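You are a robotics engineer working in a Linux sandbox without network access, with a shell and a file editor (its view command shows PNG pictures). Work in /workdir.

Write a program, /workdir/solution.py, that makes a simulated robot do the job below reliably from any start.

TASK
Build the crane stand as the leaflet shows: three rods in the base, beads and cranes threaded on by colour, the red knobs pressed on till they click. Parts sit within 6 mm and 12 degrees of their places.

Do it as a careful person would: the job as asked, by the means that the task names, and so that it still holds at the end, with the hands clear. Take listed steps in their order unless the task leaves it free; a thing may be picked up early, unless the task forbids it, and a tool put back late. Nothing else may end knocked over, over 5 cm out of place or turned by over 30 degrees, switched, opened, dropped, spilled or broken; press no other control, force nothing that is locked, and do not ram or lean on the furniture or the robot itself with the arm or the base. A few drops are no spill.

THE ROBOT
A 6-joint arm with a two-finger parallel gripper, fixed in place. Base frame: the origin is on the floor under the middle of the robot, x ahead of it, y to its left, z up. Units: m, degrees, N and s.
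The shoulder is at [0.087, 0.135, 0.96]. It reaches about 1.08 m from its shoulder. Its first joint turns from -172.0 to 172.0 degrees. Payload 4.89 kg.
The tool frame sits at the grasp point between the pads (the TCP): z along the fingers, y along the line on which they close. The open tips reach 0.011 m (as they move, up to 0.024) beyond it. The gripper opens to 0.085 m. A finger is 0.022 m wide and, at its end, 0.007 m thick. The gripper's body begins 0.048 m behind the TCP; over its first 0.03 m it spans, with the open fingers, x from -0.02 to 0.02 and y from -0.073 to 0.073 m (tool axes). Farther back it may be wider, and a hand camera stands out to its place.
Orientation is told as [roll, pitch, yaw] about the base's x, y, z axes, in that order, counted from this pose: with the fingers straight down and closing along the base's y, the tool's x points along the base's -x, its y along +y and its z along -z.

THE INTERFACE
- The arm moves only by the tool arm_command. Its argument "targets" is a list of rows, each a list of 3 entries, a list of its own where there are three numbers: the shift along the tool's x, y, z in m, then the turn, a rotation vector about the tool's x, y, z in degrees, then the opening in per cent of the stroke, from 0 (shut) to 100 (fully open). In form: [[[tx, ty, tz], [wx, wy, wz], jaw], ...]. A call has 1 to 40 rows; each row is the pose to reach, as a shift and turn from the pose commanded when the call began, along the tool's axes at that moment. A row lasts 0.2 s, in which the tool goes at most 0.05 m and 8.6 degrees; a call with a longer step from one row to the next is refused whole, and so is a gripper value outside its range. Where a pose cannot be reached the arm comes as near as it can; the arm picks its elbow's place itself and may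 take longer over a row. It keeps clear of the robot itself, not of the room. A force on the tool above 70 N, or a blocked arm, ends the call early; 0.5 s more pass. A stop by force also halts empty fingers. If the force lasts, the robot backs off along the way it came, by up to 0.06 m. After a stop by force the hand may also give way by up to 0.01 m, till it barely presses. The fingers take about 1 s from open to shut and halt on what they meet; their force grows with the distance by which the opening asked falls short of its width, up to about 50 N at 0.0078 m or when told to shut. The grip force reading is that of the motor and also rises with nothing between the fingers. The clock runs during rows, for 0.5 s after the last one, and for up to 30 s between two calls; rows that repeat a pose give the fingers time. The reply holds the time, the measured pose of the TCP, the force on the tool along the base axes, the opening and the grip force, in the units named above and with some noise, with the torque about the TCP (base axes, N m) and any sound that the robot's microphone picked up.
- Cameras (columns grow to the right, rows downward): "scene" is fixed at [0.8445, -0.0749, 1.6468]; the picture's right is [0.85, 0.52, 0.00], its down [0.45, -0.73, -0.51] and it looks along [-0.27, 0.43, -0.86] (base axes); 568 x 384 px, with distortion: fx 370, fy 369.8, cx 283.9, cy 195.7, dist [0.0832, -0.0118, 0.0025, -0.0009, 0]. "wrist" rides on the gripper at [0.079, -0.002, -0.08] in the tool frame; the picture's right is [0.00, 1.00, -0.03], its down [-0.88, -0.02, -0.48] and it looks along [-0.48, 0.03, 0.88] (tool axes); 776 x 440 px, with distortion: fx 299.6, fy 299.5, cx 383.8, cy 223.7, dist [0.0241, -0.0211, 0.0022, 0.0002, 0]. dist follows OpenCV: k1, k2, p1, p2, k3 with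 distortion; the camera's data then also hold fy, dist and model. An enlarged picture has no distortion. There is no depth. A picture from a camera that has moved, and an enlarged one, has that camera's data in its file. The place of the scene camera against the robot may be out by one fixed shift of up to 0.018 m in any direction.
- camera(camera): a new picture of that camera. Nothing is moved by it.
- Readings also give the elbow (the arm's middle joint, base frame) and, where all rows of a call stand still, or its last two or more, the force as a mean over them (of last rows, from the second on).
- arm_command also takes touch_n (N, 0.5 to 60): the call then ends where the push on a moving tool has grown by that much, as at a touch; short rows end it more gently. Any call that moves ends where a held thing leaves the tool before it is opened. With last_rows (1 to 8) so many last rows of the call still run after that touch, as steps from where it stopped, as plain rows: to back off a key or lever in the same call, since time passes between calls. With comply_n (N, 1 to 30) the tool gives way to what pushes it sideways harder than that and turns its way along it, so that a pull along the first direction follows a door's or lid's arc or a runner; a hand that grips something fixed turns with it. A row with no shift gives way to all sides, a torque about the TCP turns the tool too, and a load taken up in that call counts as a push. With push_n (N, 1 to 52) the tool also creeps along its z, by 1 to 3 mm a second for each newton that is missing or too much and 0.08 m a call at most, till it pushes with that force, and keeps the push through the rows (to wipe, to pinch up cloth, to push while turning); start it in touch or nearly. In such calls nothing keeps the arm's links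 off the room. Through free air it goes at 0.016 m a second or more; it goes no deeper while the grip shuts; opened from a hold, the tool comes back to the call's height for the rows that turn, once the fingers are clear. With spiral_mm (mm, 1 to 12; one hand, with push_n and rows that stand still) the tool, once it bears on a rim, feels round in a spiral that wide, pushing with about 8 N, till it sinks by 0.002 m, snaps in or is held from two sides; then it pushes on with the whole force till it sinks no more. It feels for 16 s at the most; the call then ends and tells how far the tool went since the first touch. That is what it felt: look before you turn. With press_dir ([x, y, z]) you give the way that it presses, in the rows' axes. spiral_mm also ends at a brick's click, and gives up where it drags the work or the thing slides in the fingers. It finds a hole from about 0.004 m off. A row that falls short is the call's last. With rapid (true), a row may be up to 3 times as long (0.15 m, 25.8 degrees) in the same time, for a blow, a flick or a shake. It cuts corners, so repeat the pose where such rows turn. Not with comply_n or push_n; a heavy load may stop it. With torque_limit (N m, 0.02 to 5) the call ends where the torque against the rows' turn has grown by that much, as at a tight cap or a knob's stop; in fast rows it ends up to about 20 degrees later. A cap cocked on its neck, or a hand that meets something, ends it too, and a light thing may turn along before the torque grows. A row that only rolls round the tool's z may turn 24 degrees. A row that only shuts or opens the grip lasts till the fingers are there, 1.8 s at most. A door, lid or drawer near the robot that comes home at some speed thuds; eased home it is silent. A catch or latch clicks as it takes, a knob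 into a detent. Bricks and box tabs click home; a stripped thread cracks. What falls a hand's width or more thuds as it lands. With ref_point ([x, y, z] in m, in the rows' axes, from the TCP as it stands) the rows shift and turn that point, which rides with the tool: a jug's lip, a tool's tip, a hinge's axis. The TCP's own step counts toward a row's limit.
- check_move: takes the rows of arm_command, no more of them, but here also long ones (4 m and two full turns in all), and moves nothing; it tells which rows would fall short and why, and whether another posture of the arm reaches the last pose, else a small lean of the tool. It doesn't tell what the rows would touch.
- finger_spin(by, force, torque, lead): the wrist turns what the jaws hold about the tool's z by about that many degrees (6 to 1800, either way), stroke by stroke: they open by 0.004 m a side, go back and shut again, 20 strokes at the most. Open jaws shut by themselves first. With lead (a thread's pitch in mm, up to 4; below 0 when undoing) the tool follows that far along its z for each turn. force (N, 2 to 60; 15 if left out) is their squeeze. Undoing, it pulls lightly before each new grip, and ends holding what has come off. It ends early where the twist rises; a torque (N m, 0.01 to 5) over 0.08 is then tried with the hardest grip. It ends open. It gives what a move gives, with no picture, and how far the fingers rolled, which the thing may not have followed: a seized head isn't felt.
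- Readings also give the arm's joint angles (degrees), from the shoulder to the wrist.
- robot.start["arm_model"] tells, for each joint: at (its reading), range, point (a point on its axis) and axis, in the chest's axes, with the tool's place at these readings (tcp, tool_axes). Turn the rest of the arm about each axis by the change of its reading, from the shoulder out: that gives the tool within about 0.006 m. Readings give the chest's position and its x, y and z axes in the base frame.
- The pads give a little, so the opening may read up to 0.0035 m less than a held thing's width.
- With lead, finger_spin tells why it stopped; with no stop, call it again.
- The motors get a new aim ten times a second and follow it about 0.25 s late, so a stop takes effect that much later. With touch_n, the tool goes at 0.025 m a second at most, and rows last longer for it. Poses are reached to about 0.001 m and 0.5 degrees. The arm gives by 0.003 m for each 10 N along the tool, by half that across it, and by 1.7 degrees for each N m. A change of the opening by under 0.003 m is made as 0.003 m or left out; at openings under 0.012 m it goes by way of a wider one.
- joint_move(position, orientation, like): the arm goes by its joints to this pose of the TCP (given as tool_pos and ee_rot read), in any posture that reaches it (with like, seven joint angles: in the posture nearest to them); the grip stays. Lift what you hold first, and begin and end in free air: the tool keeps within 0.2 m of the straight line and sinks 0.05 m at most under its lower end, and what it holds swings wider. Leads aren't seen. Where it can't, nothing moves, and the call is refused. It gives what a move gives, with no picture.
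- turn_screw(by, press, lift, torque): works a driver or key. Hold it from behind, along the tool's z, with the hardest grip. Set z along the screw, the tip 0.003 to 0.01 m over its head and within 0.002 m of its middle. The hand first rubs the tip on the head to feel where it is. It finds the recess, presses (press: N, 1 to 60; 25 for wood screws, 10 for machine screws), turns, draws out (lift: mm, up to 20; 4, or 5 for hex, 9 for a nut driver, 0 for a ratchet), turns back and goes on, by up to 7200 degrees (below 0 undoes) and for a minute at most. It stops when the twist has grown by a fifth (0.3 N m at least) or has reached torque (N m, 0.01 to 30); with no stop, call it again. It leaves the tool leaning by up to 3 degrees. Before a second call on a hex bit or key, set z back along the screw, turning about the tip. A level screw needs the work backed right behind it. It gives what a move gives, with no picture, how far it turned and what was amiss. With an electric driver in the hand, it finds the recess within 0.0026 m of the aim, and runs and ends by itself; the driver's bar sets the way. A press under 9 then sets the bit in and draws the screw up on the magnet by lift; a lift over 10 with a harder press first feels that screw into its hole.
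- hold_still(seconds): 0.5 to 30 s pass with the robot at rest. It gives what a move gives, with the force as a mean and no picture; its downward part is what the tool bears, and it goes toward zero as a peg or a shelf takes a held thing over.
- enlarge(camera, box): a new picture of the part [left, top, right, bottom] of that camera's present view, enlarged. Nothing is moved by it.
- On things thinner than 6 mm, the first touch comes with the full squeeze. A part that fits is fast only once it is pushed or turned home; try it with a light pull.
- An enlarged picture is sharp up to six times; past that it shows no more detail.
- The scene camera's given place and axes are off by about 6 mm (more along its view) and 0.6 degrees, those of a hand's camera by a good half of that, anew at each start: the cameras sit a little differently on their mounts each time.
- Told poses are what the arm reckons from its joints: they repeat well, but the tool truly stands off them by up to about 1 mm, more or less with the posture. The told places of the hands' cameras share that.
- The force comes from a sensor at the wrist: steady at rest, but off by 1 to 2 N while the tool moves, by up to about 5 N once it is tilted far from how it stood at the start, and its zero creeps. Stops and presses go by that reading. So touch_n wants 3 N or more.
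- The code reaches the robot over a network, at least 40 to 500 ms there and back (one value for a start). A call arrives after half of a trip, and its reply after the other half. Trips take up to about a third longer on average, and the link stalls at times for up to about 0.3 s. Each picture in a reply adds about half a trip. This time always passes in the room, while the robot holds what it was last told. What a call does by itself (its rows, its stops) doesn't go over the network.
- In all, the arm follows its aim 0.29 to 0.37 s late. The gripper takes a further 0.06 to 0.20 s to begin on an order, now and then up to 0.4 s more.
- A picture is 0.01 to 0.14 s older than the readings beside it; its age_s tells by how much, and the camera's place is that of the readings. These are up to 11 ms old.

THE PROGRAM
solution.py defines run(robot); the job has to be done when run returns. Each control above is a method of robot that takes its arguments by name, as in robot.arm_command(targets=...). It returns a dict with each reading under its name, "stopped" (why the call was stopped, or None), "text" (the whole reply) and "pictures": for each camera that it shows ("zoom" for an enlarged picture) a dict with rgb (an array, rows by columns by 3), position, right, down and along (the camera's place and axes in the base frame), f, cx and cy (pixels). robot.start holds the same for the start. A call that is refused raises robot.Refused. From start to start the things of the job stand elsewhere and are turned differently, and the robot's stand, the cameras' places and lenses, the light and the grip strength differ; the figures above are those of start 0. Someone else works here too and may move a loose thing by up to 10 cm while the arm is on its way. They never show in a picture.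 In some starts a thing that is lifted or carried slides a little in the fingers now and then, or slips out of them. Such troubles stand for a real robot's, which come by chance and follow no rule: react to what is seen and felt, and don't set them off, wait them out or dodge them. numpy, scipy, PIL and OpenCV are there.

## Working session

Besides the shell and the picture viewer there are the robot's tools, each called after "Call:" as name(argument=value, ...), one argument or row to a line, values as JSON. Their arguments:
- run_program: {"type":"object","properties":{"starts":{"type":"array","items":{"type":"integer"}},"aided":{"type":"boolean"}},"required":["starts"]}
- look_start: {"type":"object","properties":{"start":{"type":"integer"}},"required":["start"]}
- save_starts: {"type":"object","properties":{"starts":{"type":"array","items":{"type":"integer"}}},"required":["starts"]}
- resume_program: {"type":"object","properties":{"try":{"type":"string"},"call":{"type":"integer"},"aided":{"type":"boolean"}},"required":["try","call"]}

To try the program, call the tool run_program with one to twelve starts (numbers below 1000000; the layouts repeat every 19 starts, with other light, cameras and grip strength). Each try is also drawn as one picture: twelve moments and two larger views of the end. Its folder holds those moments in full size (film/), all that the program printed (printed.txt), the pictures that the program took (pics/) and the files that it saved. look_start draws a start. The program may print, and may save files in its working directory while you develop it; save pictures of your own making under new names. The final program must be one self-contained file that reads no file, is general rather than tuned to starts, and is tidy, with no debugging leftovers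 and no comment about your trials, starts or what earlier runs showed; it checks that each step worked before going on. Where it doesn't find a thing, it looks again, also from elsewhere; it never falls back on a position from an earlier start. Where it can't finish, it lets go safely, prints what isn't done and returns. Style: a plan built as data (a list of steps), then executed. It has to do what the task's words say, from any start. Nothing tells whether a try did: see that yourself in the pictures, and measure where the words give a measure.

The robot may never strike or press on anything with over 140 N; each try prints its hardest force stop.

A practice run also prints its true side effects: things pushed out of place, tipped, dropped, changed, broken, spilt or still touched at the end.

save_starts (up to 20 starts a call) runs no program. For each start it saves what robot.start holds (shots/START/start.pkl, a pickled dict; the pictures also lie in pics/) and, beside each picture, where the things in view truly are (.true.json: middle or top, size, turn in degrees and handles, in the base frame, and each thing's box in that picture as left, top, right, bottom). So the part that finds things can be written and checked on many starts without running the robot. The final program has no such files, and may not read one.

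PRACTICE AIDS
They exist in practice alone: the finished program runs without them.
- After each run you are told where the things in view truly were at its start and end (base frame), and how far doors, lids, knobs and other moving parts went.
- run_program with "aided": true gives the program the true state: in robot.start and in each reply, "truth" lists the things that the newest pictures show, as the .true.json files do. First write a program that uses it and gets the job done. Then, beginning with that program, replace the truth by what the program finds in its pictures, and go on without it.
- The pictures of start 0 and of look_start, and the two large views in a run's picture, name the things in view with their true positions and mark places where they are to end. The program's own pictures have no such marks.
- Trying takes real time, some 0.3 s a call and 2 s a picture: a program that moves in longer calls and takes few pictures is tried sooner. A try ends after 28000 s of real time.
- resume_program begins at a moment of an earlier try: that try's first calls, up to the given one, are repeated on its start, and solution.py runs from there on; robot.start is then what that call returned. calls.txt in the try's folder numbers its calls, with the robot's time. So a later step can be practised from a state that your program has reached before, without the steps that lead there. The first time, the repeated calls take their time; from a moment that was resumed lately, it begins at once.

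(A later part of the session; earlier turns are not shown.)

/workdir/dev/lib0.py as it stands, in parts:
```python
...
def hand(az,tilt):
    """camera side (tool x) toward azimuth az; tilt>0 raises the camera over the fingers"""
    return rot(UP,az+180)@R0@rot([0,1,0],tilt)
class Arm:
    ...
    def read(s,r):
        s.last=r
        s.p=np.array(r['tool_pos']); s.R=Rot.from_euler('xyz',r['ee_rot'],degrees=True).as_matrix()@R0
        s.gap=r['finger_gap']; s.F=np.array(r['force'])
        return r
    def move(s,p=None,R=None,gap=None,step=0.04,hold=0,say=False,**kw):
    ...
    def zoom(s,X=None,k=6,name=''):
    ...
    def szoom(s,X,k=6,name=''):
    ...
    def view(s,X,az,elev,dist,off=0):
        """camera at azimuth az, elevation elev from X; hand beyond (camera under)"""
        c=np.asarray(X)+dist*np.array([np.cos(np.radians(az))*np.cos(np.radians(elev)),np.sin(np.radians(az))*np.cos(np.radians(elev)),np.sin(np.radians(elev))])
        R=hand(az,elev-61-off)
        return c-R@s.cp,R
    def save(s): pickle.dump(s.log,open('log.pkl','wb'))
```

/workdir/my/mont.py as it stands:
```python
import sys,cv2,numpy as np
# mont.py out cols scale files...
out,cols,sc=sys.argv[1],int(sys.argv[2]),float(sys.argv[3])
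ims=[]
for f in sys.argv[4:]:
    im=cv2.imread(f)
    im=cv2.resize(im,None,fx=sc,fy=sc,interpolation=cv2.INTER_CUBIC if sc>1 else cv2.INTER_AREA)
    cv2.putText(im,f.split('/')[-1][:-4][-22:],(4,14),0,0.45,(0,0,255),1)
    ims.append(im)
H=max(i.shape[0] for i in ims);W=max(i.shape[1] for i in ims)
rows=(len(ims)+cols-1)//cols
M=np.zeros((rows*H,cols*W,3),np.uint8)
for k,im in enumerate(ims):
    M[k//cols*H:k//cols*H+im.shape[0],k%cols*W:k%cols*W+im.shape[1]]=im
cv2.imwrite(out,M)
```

View /workdir/my/m.png

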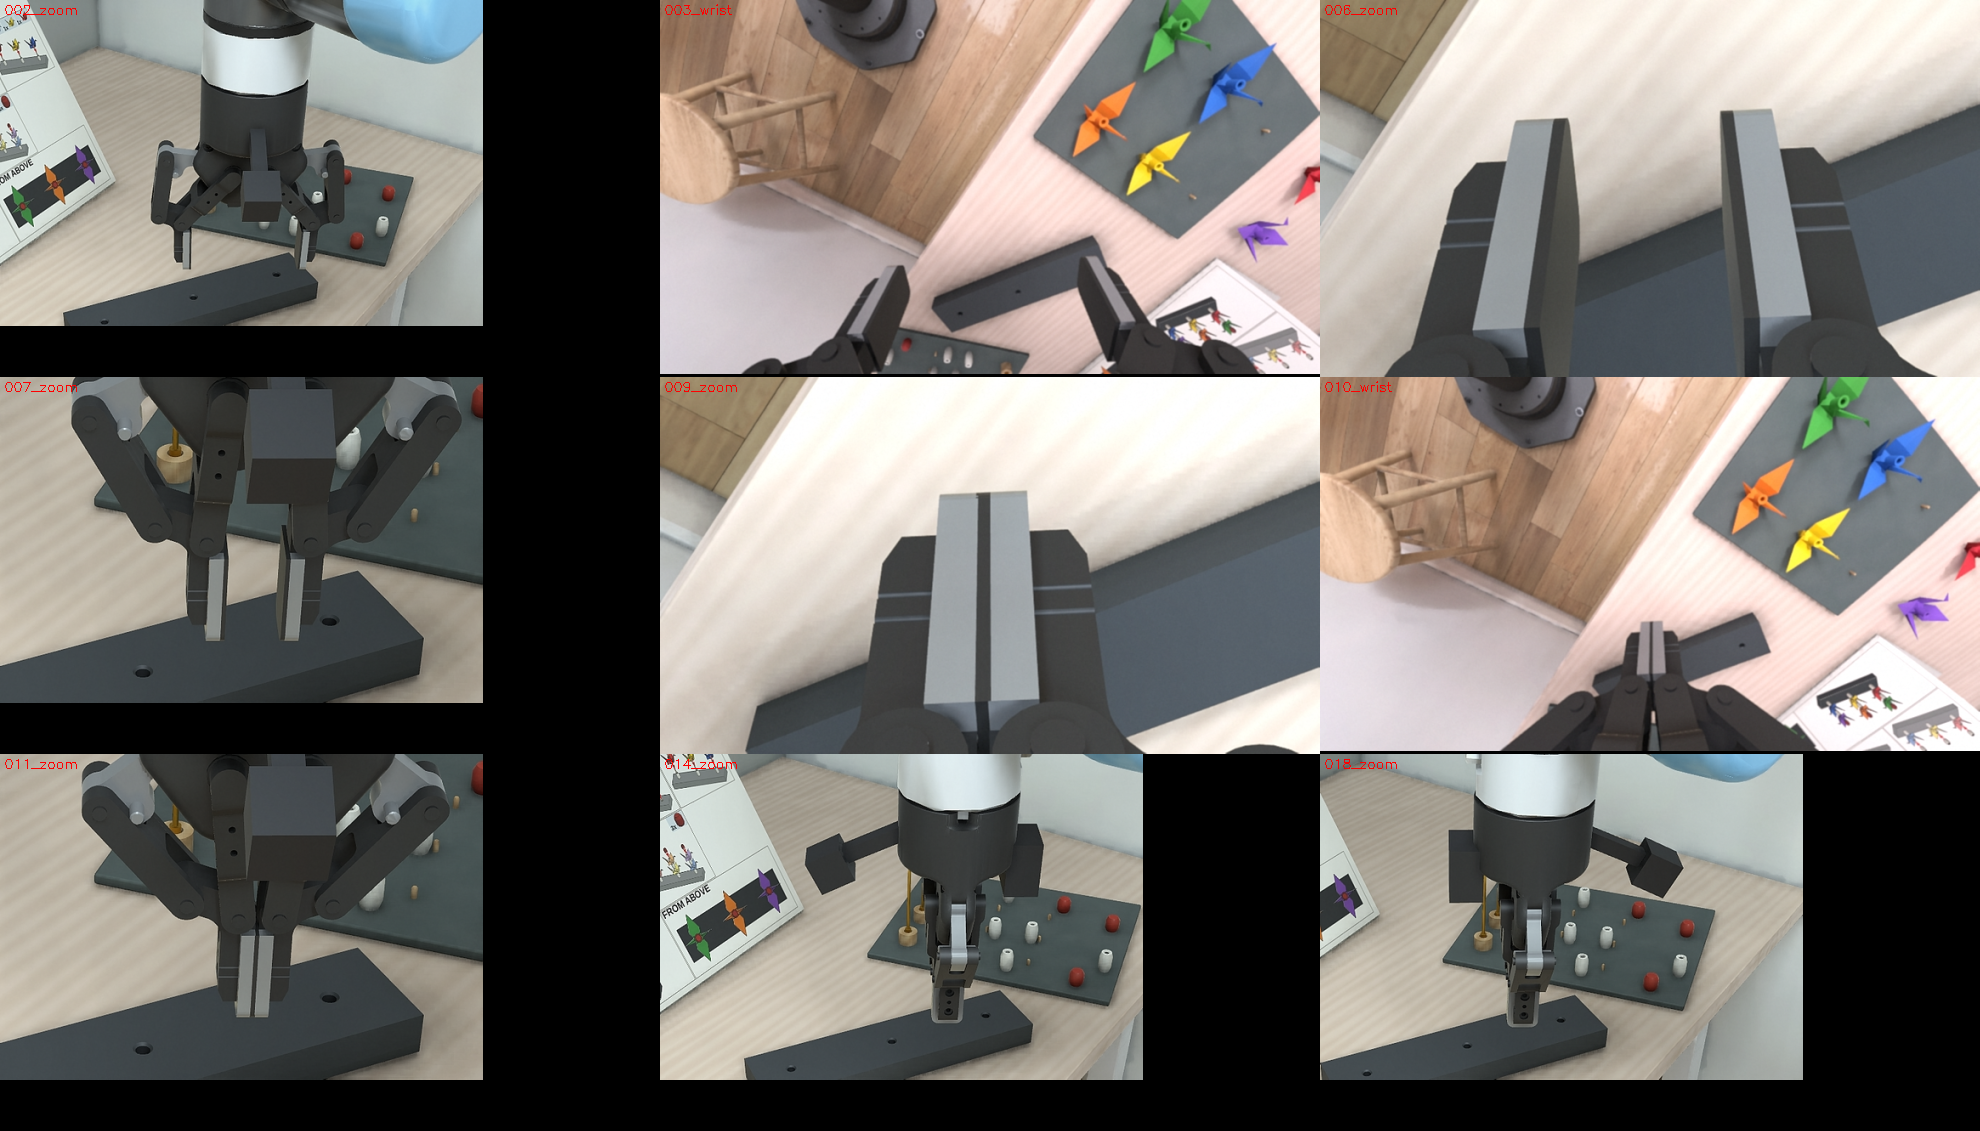

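View /workdir/my/m2.png

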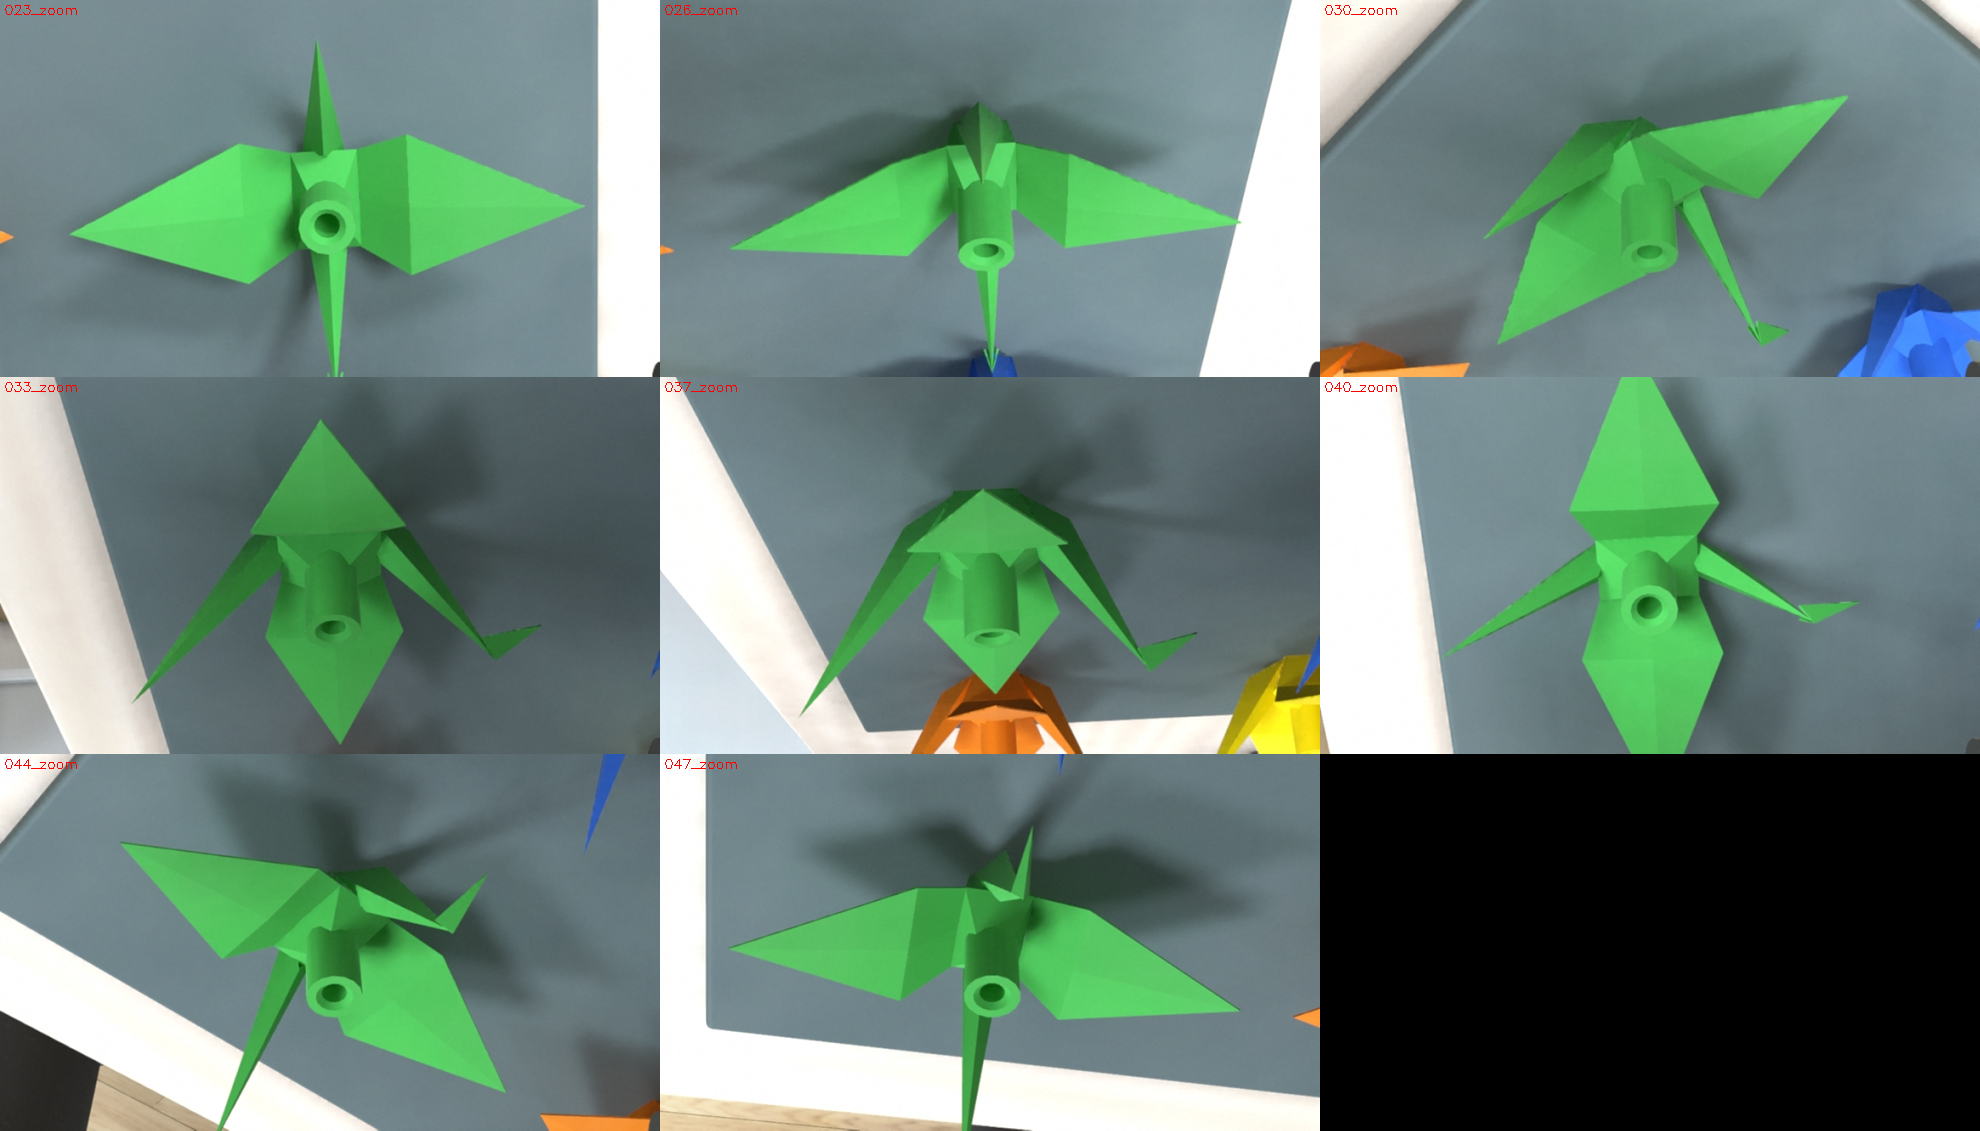

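```bash
cd /workdir; cat > my/tri1.py <<'EOF'
import pickle,numpy as np
from scipy.optimize import least_squares
from scipy.spatial.transform import Rotation as Rot
np.set_printoptions(precision=2,suppress=True)
L=[l for l in pickle.load(open('runs/003_start14/log.pkl','rb')) if l['name'].startswith('crane')]
for l in L:
    w=l['pic']; print(l['R'].T@(w['position']-l['p'])*1000, Rot.from_matrix(l['R'].T@np.array([w['right'],w['down'],w['along']]).T).as_euler('xyz',degrees=True),w['f'],w['rgb'].shape)
O=[(0,0),(660,0),(1320,0),(0,377),(660,377),(1320,377),(0,754),(660,754)]
P=dict(
tipP={0:(586,206),1:(1240,222),2:(1848,96),3:(321,420),4:(983,489),6:(121,843),7:(729,948)},
tipM={0:(69,235),1:(729,249),2:(1498,344),3:(341,745),4:(995,694),6:(506,1092),7:(1240,1011)},
cPt={0:(408,135),1:(1069,154),3:(250,533),4:(908,550),5:(1570,511),6:(222,959),7:(900,1000)},
cPh={0:(412,275),1:(1066,248),2:(1759,199),3:(406,526),4:(1067,544),5:(1719,503),6:(318,869),7:(917,888)},
cMt={0:(239,144),3:(266,637),4:(923,619),5:(1582,660),6:(345,1035),7:(1059,1019)},
cMh={0:(249,284),1:(908,256),3:(403,630),4:(1060,613),5:(1723,653),6:(443,956),7:(1090,910)},
rPt={0:(356,149),1:(1015,143),5:(1595,541)},
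rPh={0:(360,246),5:(1697,536),7:(966,888)},
rMt={0:(291,153),1:(948,146),5:(1601,600)},
rMh={5:(1699,596),7:(1032,899)},
tail={0:(317,39),1:(982,181),2:(1482,239),3:(131,704),4:(799,717),5:(1441,657)},
neck={2:(1760,345),3:(496,660),4:(1150,671),5:(1814,623),6:(453,933),7:(1023,899)},
beak={2:(1789,331),3:(542,626),4:(1197,633),5:(1860,603),6:(488,874),7:(1033,825)},
knee={2:(1582,124),4:(904,528),1:(979,102)},
top={0:(326,227),1:(986,253),2:(1650,254),3:(333,630),4:(992,636),5:(1650,609),6:(334,996),7:(992,996)})
def res(x):
    r=[]
    for k,(n,obs) in enumerate(P.items()):
        X=x[6+3*k:9+3*k]
        for v,uv in obs.items():
            w=L[v]['pic']; M=np.array([w['right'],w['down'],w['along']])
            q=Rot.from_rotvec(x[3:6]).apply(M@(X-w['position'])-x[:3])
            u=(np.array(uv)-O[v])/0.85
            r+=list(w['f']*q[:2]/q[2]+[w['cx'],w['cy']]-u)
    return np.r_[r,x[:3]/0.003,x[3:6]/0.006]
s=least_squares(res,np.r_[np.zeros(6),np.tile([0.317,0.574,0.78],len(P))],loss='soft_l1',x_scale=0.01)
print(s.x[:3]*1000,np.degrees(s.x[3:6]),s.fun.std())
X=dict(zip(P,s.x[6:].reshape(-1,3)))
print(X['top']*1000)
y=X['tipP']-X['tipM'];print(np.degrees(np.arctan2(y[1],y[0]))-90); y[2]=0;y/=np.linalg.norm(y);M=np.array([np.cross(y,[0,0,1]),y,[0,0,1]])
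for n in X: print(n,M@(X[n]-X['top'])*1000)
EOF
python3 my/tri1.py
```

```text
[ 81.99   4.09 -83.22] [-25.35   0.73  92.59] 1166.1 (443, 776, 3)
[ 82.04   4.08 -83.41] [-25.31   0.83  92.58] 1166.1 (443, 776, 3)
[ 81.77   4.3  -83.34] [-25.26   0.73  92.63] 1166.1 (443, 776, 3)
[ 81.85   4.1  -83.36] [-25.3    0.63  92.53] 1166.1 (443, 776, 3)
[ 82.15   4.04 -83.48] [-25.31   0.78  92.55] 1166.6 (443, 776, 3)
[ 82.35   4.32 -83.33] [-25.4    0.65  92.61] 1166.1 (443, 776, 3)
[ 82.01   4.28 -83.14] [-25.39   0.65  92.61] 1166.1 (443, 776, 3)
[ 81.88   4.26 -83.37] [-25.46   0.68  92.59] 1166.1 (443, 776, 3)
[-0.63 -4.21 -2.56] [ 0.   -0.23  0.26] 0.8150638567781908
[317.45 574.12 785.45]
46.644585665733445
tipP [ 0.03 51.09 -4.43]
tipM [  0.03 -51.18  -4.1 ]
cPt [-14.93  16.98 -11.5 ]
cPh [ 14.93  17.07 -11.17]
cMt [-14.94 -17.11 -11.47]
cMh [ 14.97 -17.03 -11.36]
rPt [-10.83   6.88 -19.15]
rPh [ 10.56   6.8  -19.16]
rMt [-10.65  -6.88 -19.32]
rMh [ 10.49  -6.72 -18.37]
tail [-38.3   -0.01  14.78]
neck [30.55 -0.03  8.83]
beak [40.6  -0.05  1.48]
knee [-17.19  -0.02 -24.88]
top [0. 0. 0.]
```

```bash
cd /workdir; cat > dev/e2.py <<'EOF'
def run(robot):
    t0=time.time()
    A=Arm(robot)
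    A.move([0.7,0.15,1.0],hand(190,0))
    def look(X,az,el,d,k,name,off=0):
        p,R=A.view(np.array(X),az,el,d,off)
        A.move(p,R,hold=2); A.zoom(X,k,name)
    look([0.789,0.09,0.768],190,25,0.2,6,'bead25',10)
    look([0.789,0.09,0.768],190,60,0.16,6,'bead60',0)
    A.zoom(k=1,name='wide')
    look([0.789,0.09,0.768],190,90,0.18,6,'bead90',0)
    A.move([0.8,0.1,1.0],hand(190,-20))
    look([0.98,0.233,0.895],230,25,0.2,6,'tip',10)
    A.zoom([0.98,0.233,0.765],6,'foot')
    A.zoom([0.933,0.283,0.775],6,'ring')
    A.move([0.7,0.25,1.0],hand(190,0))
    look([0.659,0.363,0.774],197,45,0.18,6,'hole45')
    look([0.659,0.363,0.774],197,90,0.18,6,'hole90')
    A.zoom(k=1,name='base')
    A.save()
    print(time.time()-t0)
EOF
cat dev/lib0.py dev/e2.py > solution.py
```

```text
(no output)
```

Call:
run_program(
  starts=[14],
  aided=true,
)

```text
start 14: the program ran to its end; ended at 23 s after 19 calls; force stops 0; side effects: none; picture: runs/004_start14/film.png
truly, at the start (base frame, m): slate crane base middle [0.659, 0.363, 0.761], turned 107.0 degrees; brass rod middle [0.883, 0.309, 0.825], turned -178.0 degrees; white paper bead middle [0.789, 0.09, 0.768], turned -9.0 degrees; small red crane middle [0.529, 0.812, 0.771], turned 43.0 degrees; white paper bead middle [0.828, 0.241, 0.768], turned 118.0 degrees; small green crane middle [0.317, 0.574, 0.779], turned 46.0 degrees; brass rod middle [0.933, 0.283, 0.825], turned 15.0 degrees; white paper bead middle [0.863, 0.159, 0.768], turned 12.0 degrees; small yellow crane middle [0.466, 0.565, 0.779], turned 46.0 degrees; white paper bead middle [0.879, 0.201, 0.768], turned -150.0 degrees; small orange crane middle [0.399, 0.495, 0.779], turned 46.0 degrees; brass rod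 middle [0.98, 0.233, 0.825], turned 78.0 degrees; white paper bead middle [0.806, 0.204, 0.768], turned -137.0 degrees; small blue crane middle [0.384, 0.644, 0.779], turned 46.0 degrees; white paper bead middle [0.966, 0.162, 0.768], turned -77.0 degrees; small purple crane middle [0.614, 0.744, 0.771], turned 152.0 degrees
truly, at the end (base frame, m): slate crane base middle [0.659, 0.363, 0.761], turned 107.0 degrees; brass rod middle [0.883, 0.309, 0.825], turned -178.0 degrees; white paper bead middle [0.789, 0.09, 0.768], turned -9.0 degrees; small red crane middle [0.529, 0.812, 0.771], turned 43.0 degrees; white paper bead middle [0.828, 0.241, 0.768], turned 118.0 degrees; small green crane middle [0.317, 0.574, 0.779], turned 46.0 degrees; brass rod middle [0.933, 0.283, 0.825], turned 15.0 degrees; white paper bead middle [0.863, 0.159, 0.768], turned 12.0 degrees; small yellow crane middle [0.466, 0.565, 0.779], turned 46.0 degrees; white paper bead middle [0.879, 0.201, 0.768], turned -150.0 degrees; small orange crane middle [0.399, 0.495, 0.779], turned 46.0 degrees; brass rod middle [0.98, 0.233, 0.825], turned 78.0 degrees; white paper bead middle [0.806, 0.204, 0.768], turned -137.0 degrees; small blue crane middle [0.384, 0.644, 0.779], turned 46.0 degrees; white paper bead middle [0.966, 0.162, 0.768], turned -77.0 degrees; small purple crane middle [0.614, 0.744, 0.771], turned 152.0 degrees
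20.22914695739746
```

```bash
cd /workdir; python3 my/mont.py my/m.png 3 0.85 $(ls runs/004_start14/pics/*.png | sed -n 3,14p)
```

```text
(no output)
```

View /workdir/my/m.png

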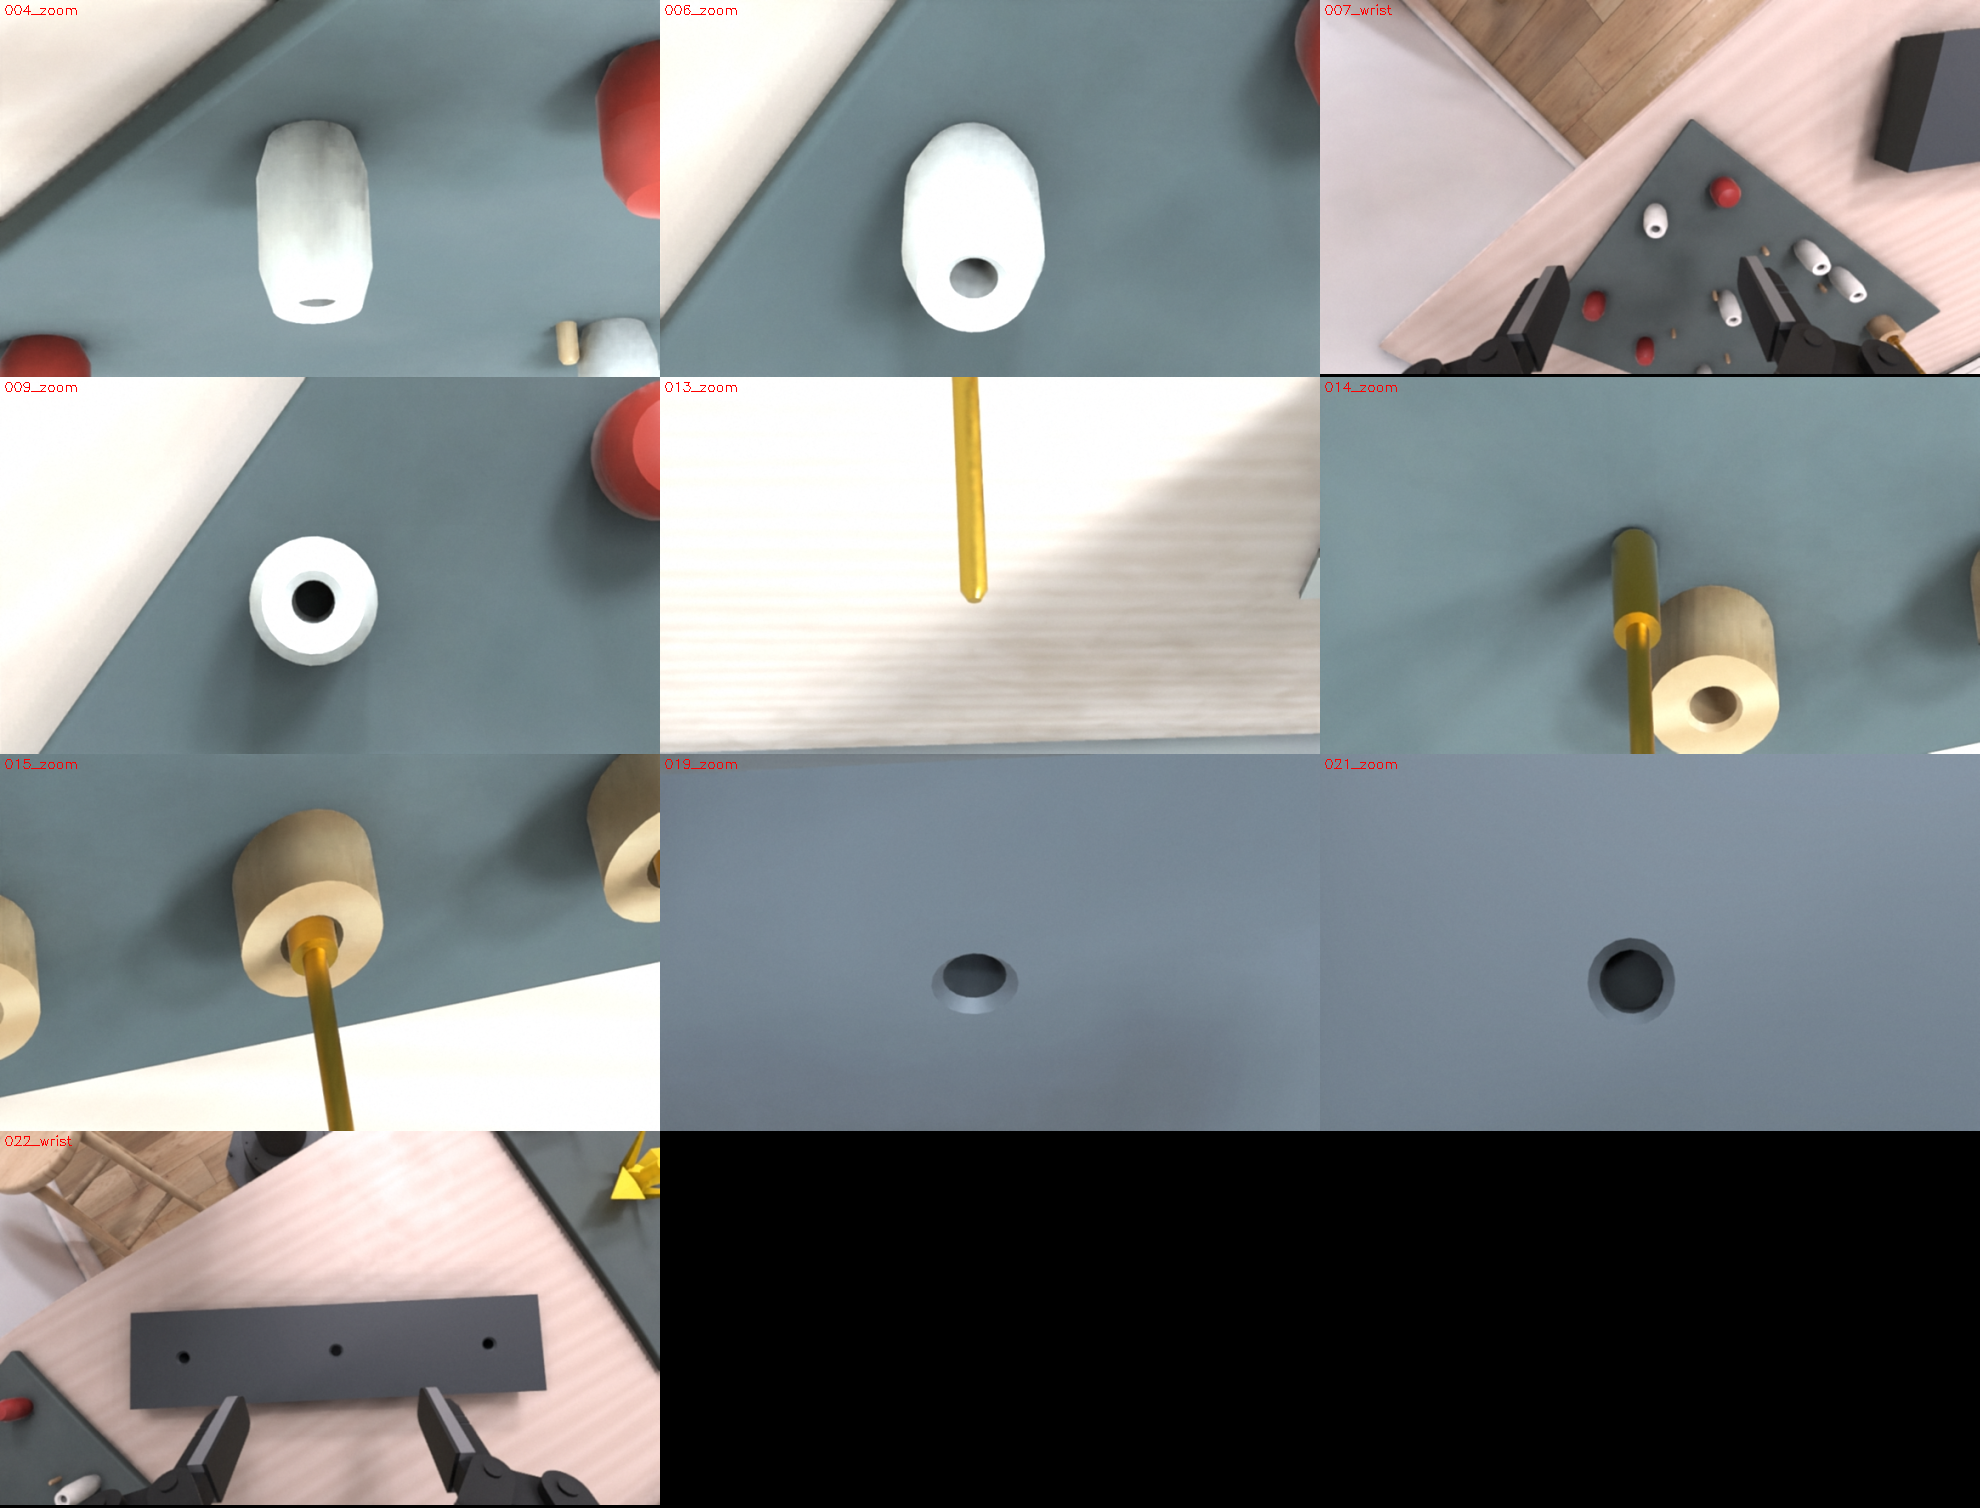

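```bash
cd /workdir; cat > my/t2.py <<'EOF'
import pickle,numpy as np,cv2
from scipy.spatial.transform import Rotation as Rot
L={l['name']:l for l in pickle.load(open('runs/004_start14/log.pkl','rb'))}
dt=np.array([-0.63,-4.21,-2.56])/1000; dR=Rot.from_rotvec([0,-0.23,0.26],degrees=True).as_matrix()
def hit(n,u,v,z):
    w=L[n]['pic']; M=np.array([w['right'],w['down'],w['along']])
    x=np.array([(u/.85-w['cx'])/w['f'],(v/.85-w['cy'])/w['f']])
    if 'dist' in w: x=cv2.undistortPoints(x.reshape(1,1,2),np.eye(3),np.array(w['dist'])).ravel()
    c=w['position']+M.T@dt; d=M.T@dR.T@np.r_[x,1]
    return (c+d*(z-c[2])/d[2]).round(4)
print(hit('hole90',311.5,227,0.774),hit('hole45',315,229,0.7745),hit('base',184,226,0.773),hit('base',488.5,212.5,0.773))
print(hit('wide',405,192,0.766),hit('wide',335,220,0.768),hit('bead90',313.5,224,0.78))
print(hit('tip',314,222,0.895),hit('foot',317,254,0.777),hit('ring',315,205,0.777))
EOF
python3 my/t2.py
```

```text
[0.6599 0.3615 0.774 ] [0.6601 0.3617 0.7745] [0.6921 0.2548 0.773 ] [0.6264 0.4684 0.773 ]
[0.7642 0.1293 0.766 ] [0.789 0.088 0.768] [0.7887 0.0884 0.78  ]
[0.9806 0.2312 0.895 ] [0.9789 0.2283 0.777 ] [0.9325 0.2774 0.777 ]
```

```bash
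cd /workdir; cat > dev/e3.py <<'EOF'
def run(robot):
    A=Arm(robot)
    TIP=np.array([0,0,0.024])
    def go(X,R,**kw): return A.move(np.array(X)-R@TIP,R,**kw)
    def st(n):
        r=A.last; t=r['text'].split('\n'); extra=[x for x in t if x.split(':')[0] not in('clock','tool_pos','ee_rot','force','mean force','moment','finger_gap','grip_force','joint angles','elbow','chest position','chest axes')]
        print(n,np.round(A.p+A.R@TIP,4),r.get('mean force',r['force']),r['moment'],r['finger_gap'],r['grip_force'],extra)
    def pick(X,R,op,cl,name):
        X=np.array(X); go([X[0],X[1],max(0.95,X[2]+0.08)],R,gap=op); go(X+[0,0,0.03],R,hold=1); go(X,R,step=0.01,hold=2); go(X,R,hold=2); st(name+' at')
        A.move(gap=cl,hold=2); st('shut'); A.zoom(X,4,name+'_0')
        go(X+[0,0,0.03],R,step=0.005,hold=2); st('lift'); go([X[0],X[1],max(0.96,X[2]+0.15)],R); A.zoom(A.p+A.R@TIP,4,name+'_1')
    H=np.array([0.66,0.3616,0.774])
    A.move([0.75,0.2,1.02],hand(190,-20),gap=0.02)
    R=hand(200,-20)
    pick([0.9336+0.002,0.2812+0.0007,0.84],R,0.02,0,'rod')
    o=np.array([0.002,0.0007,0])
    go(H+o+[0,0,0.2],R); go(H+o+[0,0,0.09],R,hold=2); go(H+o+[0,0,0.09],R,hold=2); st('hover'); A.zoom(H,6,'rodhover'); A.zoom(H+[0,0,0.08],1,'rodwide')
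    go(H+o+[0,0,0.06],R,step=0.002,touch_n=6); st('touch')
    robot.hold_still(seconds=0.5)
    for i in range(3):
        A.read(robot.arm_command(targets=[[(A.R.T@[0,0,-0.002]).tolist(),[0,0,0],0]]*4)); st('push')
    A.szoom(H+[0,0,0.05],4,'rodin')
    A.read(robot.arm_command(targets=[[(A.R.T@[0,0,0.006]).tolist(),[0,0,0],0]]*4)); st('back')
    A.read(robot.arm_command(targets=[[(A.R.T@[0,0,0.002]).tolist(),[0,0,0],0]]*4)); st('pull')
    A.read(robot.arm_command(targets=[[(A.R.T@[0,0,-0.003]).tolist(),[0,0,0],0]]*4)); st('down')
    A.move(gap=0.02,hold=1); st('open'); go(H+[0,0,0.2],R); A.zoom(H,6,'rodset')
    def thread(R,below,name,op,end):
        go([H[0],H[1],0.97],R); z=0.897+below
        go([H[0],H[1],z+0.006],R,hold=2); go([H[0],H[1],z+0.006],R,hold=2); st('hover'); A.zoom([H[0],H[1],z-0.01],4,name+'_h')
        go([H[0],H[1],z-0.012],R,step=0.002,touch_n=4,hold=2); st('in')
        if end: go([H[0],H[1],end],R,step=0.005,touch_n=4,hold=2); st('down')
        else:
            for i in range(6):
                A.read(robot.arm_command(targets=[[(A.R.T@[0,0,-0.002]).tolist(),[0,0,0],A.jaw]]*4)); st('push')
            A.szoom(H+[0,0,0.1],6,name)
            for i in range(4):
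                A.read(robot.arm_command(targets=[[(A.R.T@[0,0,0.003]).tolist(),[0,0,0],A.jaw]]*4)); st('pull')
        A.move(gap=op,hold=1); st('open'); go([H[0],H[1],0.97],R); st('up'); A.szoom(H+[0,0,0.06],5,name)
    V=hand(190,0)
    pick([0.7887,0.0884,0.766],V,0.03,0.0135,'bead'); thread(V,0.011,'bead',0.025,0.835)
    pick([0.3175,0.5741,0.776],hand(226.5,0),0.017,0.009,'crane'); thread(hand(287,0),0.021,'crane',0.017,0.832)
    pick([0.8062,0.2023,0.766],V,0.03,0.0135,'bead2'); thread(V,0.011,'bead2',0.025,0.84)
    pick([0.3995,0.4948,0.776],hand(226.5,0),0.017,0.009,'crane2'); thread(hand(287,0),0.021,'crane2',0.017,0.87)
    pick([0.7642,0.1293,0.760],V,0.03,0.0,'knob'); thread(V,0.005,'knob',0.03,None)
    A.save()
    print(json.dumps([t for t in A.log[-1]['truth'] if abs(t['centre'][0]-0.66)<0.02]))
EOF
cat dev/lib0.py dev/e3.py > solution.py
```

```text
(no output)
```

Call:
run_program(
  starts=[14],
  aided=true,
)

```text
start 14: the program ran to its end; ended at 194 s after 127 calls; force stops 0; side effects: crane knob0 on the floor; picture: runs/005_start14/film.png
truly, at the start (base frame, m): slate crane base middle [0.659, 0.363, 0.761], turned 107.0 degrees; brass rod middle [0.883, 0.309, 0.825], turned -178.0 degrees; white paper bead middle [0.789, 0.09, 0.768], turned -9.0 degrees; small red crane middle [0.529, 0.812, 0.771], turned 43.0 degrees; white paper bead middle [0.828, 0.241, 0.768], turned 118.0 degrees; small green crane middle [0.317, 0.574, 0.779], turned 46.0 degrees; brass rod middle [0.933, 0.283, 0.825], turned 15.0 degrees; white paper bead middle [0.863, 0.159, 0.768], turned 12.0 degrees; small yellow crane middle [0.466, 0.565, 0.779], turned 46.0 degrees; white paper bead middle [0.879, 0.201, 0.768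], turned -150.0 degrees; small orange crane middle [0.399, 0.495, 0.779], turned 46.0 degrees; brass rod middle [0.98, 0.233, 0.825], turned 78.0 degrees; white paper bead middle [0.806, 0.204, 0.768], turned -137.0 degrees; small blue crane middle [0.384, 0.644, 0.779], turned 46.0 degrees; white paper bead middle [0.966, 0.162, 0.768], turned -77.0 degrees; small purple crane middle [0.614, 0.744, 0.771], turned 152.0 degrees
truly, at the end (base frame, m): slate crane base middle [0.659, 0.363, 0.761], turned 107.0 degrees; brass rod middle [0.883, 0.309, 0.825], turned -178.0 degrees; white paper bead middle [0.873, 0.122, 0.768], turned -14.0 degrees; small red crane middle [0.529, 0.812, 0.771], turned 43.0 degrees; white paper bead middle [0.828, 0.241, 0.768], turned 118.0 degrees; small green crane middle [0.659, 0.362, 0.798], turned 107.0 degrees; brass rod middle [0.659, 0.362, 0.825], turned 9.0 degrees; white paper bead middle [0.863, 0.159, 0.768], turned 12.0 degrees; small yellow crane middle [0.466, 0.565, 0.779], turned 46.0 degrees; white paper bead middle [0.879, 0.201, 0.768], turned -150.0 degrees; small orange crane middle [0.66, 0.362, 0.853], turned 97.0 degrees; brass rod middle [0.98, 0.233, 0.825], turned 78.0 degrees; white paper bead middle [0.659, 0.362, 0.817], turned -163.0 degrees; small blue crane middle [0.384, 0.644, 0.779], turned 46.0 degrees; white paper bead middle [0.966, 0.162, 0.768], turned -77.0 degrees; small purple crane middle [0.614, 0.744, 0.771], turned 152.0 degrees
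ed; the commanded pose now lies on the row's line, as far along as the tool got"]
push [0.6609 0.3608 0.8951] [-0.08, 0.99, 5.06] [-0.15, -0.02, 0.01] 0.0 19.3 ["joints allow a turn about the tool's z of: [160.0, -180.0]"]
push [0.6612 0.3612 0.8949] [-0.62, 0.88, 8.49] [-0.11, -0.07, -0.01] 0.0 19.1 ["joints allow a turn about the tool's z of: [160.0, -180.0]"]
push [0.6611 0.3617 0.8949] [-0.67, 0.82, 12.16] [-0.07, -0.12, 0.01] 0.0 18.7 ["joints allow a turn about the tool's z of: [160.0, -180.0]"]
push [0.6614 0.3618 0.8948] [-0.7, 0.97, 16.01] [-0.15, -0.09, 0.01] 0.0 19.2 ["joints allow a turn about the tool's z of: [160.0, -180.0]"]
push [0.6617 0.3612 0.8946] [-0.78, 0.94, 19.89] [-0.12, -0.13, 0.01] 0.0 19.1 ["joints allow a turn about the tool's z of: [160.0, -180.0]"]
push [0.6622 0.3615 0.8945] [-0.39, 0.82, 23.3] [-0.07, -0.07, 0.02] 0.0 19.3 ["joints allow a turn about the tool's z of: [160.0, -180.0]"]
pull [0.6619 0.3617 0.8946] [-0.12, 0.55, 18.55] [-0.06, -0.03, 0.01] 0.0 18.8 ["joints allow a turn about the tool's z of: [160.0, -180.0]"]
pull [0.6616 0.361  0.8947] [0.14, -0.08, 12.49] [-0.01, 0.01, 0.01] 0.0 18.9 ["joints allow a turn about the tool's z of: [160.0, -180.0]"]
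pull [0.661  0.3613 0.895 ] [0.1, -0.04, 6.96] [0.02, 0.01, 0.01] 0.0 18.8 ["joints allow a turn about the tool's z of: [160.0, -180.0]"]
pull [0.6601 0.3615 0.8952] [-0.64, 0.25, 1.87] [-0.03, -0.08, 0.01] 0.0 21.2 ["joints allow a turn about the tool's z of: [160.0, -180.0]"]
open [0.66   0.3616 0.8952] [-0.58, 0.33, 1.2] [-0.04, -0.05, 0.01] 0.03 0.1 ["joints allow a turn about the tool's z of: [160.0, -180.0]"]
up [0.6596 0.3614 0.9698] [-0.1, 0.7, 0.5] [-0.1, 0.01, 0.0] 0.03 0.0 ["joints allow a turn about the tool's z of: [160.0, -180.0]"]
[{"name": "slate crane base", "centre": [0.659, 0.363, 0.761], "size": [0.3, 0.07, 0.027], "yaw": 107.0, "tilt": 0, "foot_top_z": [0.748, 0.774]}, {"name": "small green crane", "centre": [0.659, 0.362, 0.798], "size": [0.079, 0.102, 0.045], "yaw": 107.0, "tilt": 1, "foot_top_z": [0.773, 0.823]}, {"name": "brass rod", "centre": [0.659, 0.362, 0.825], "size": [0.008, 0.008, 0.14], "yaw": 9.0, "tilt": 0, "foot_top_z": [0.755, 0.895]}, {"name": "small orange crane", "centre": [0.66, 0.362, 0.853], "size": [0.079, 0.102, 0.045], "yaw": 97.0, "tilt": 1, "foot_top_z": [0.828, 0.878]}, {"name": "white paper bead", "centre": [0.659, 0.362, 0.817], "size": [0.015, 0.015, 0.025], "yaw": -163.0, "tilt": 1, "foot_top_z": [0.805, 0.83]}]
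```

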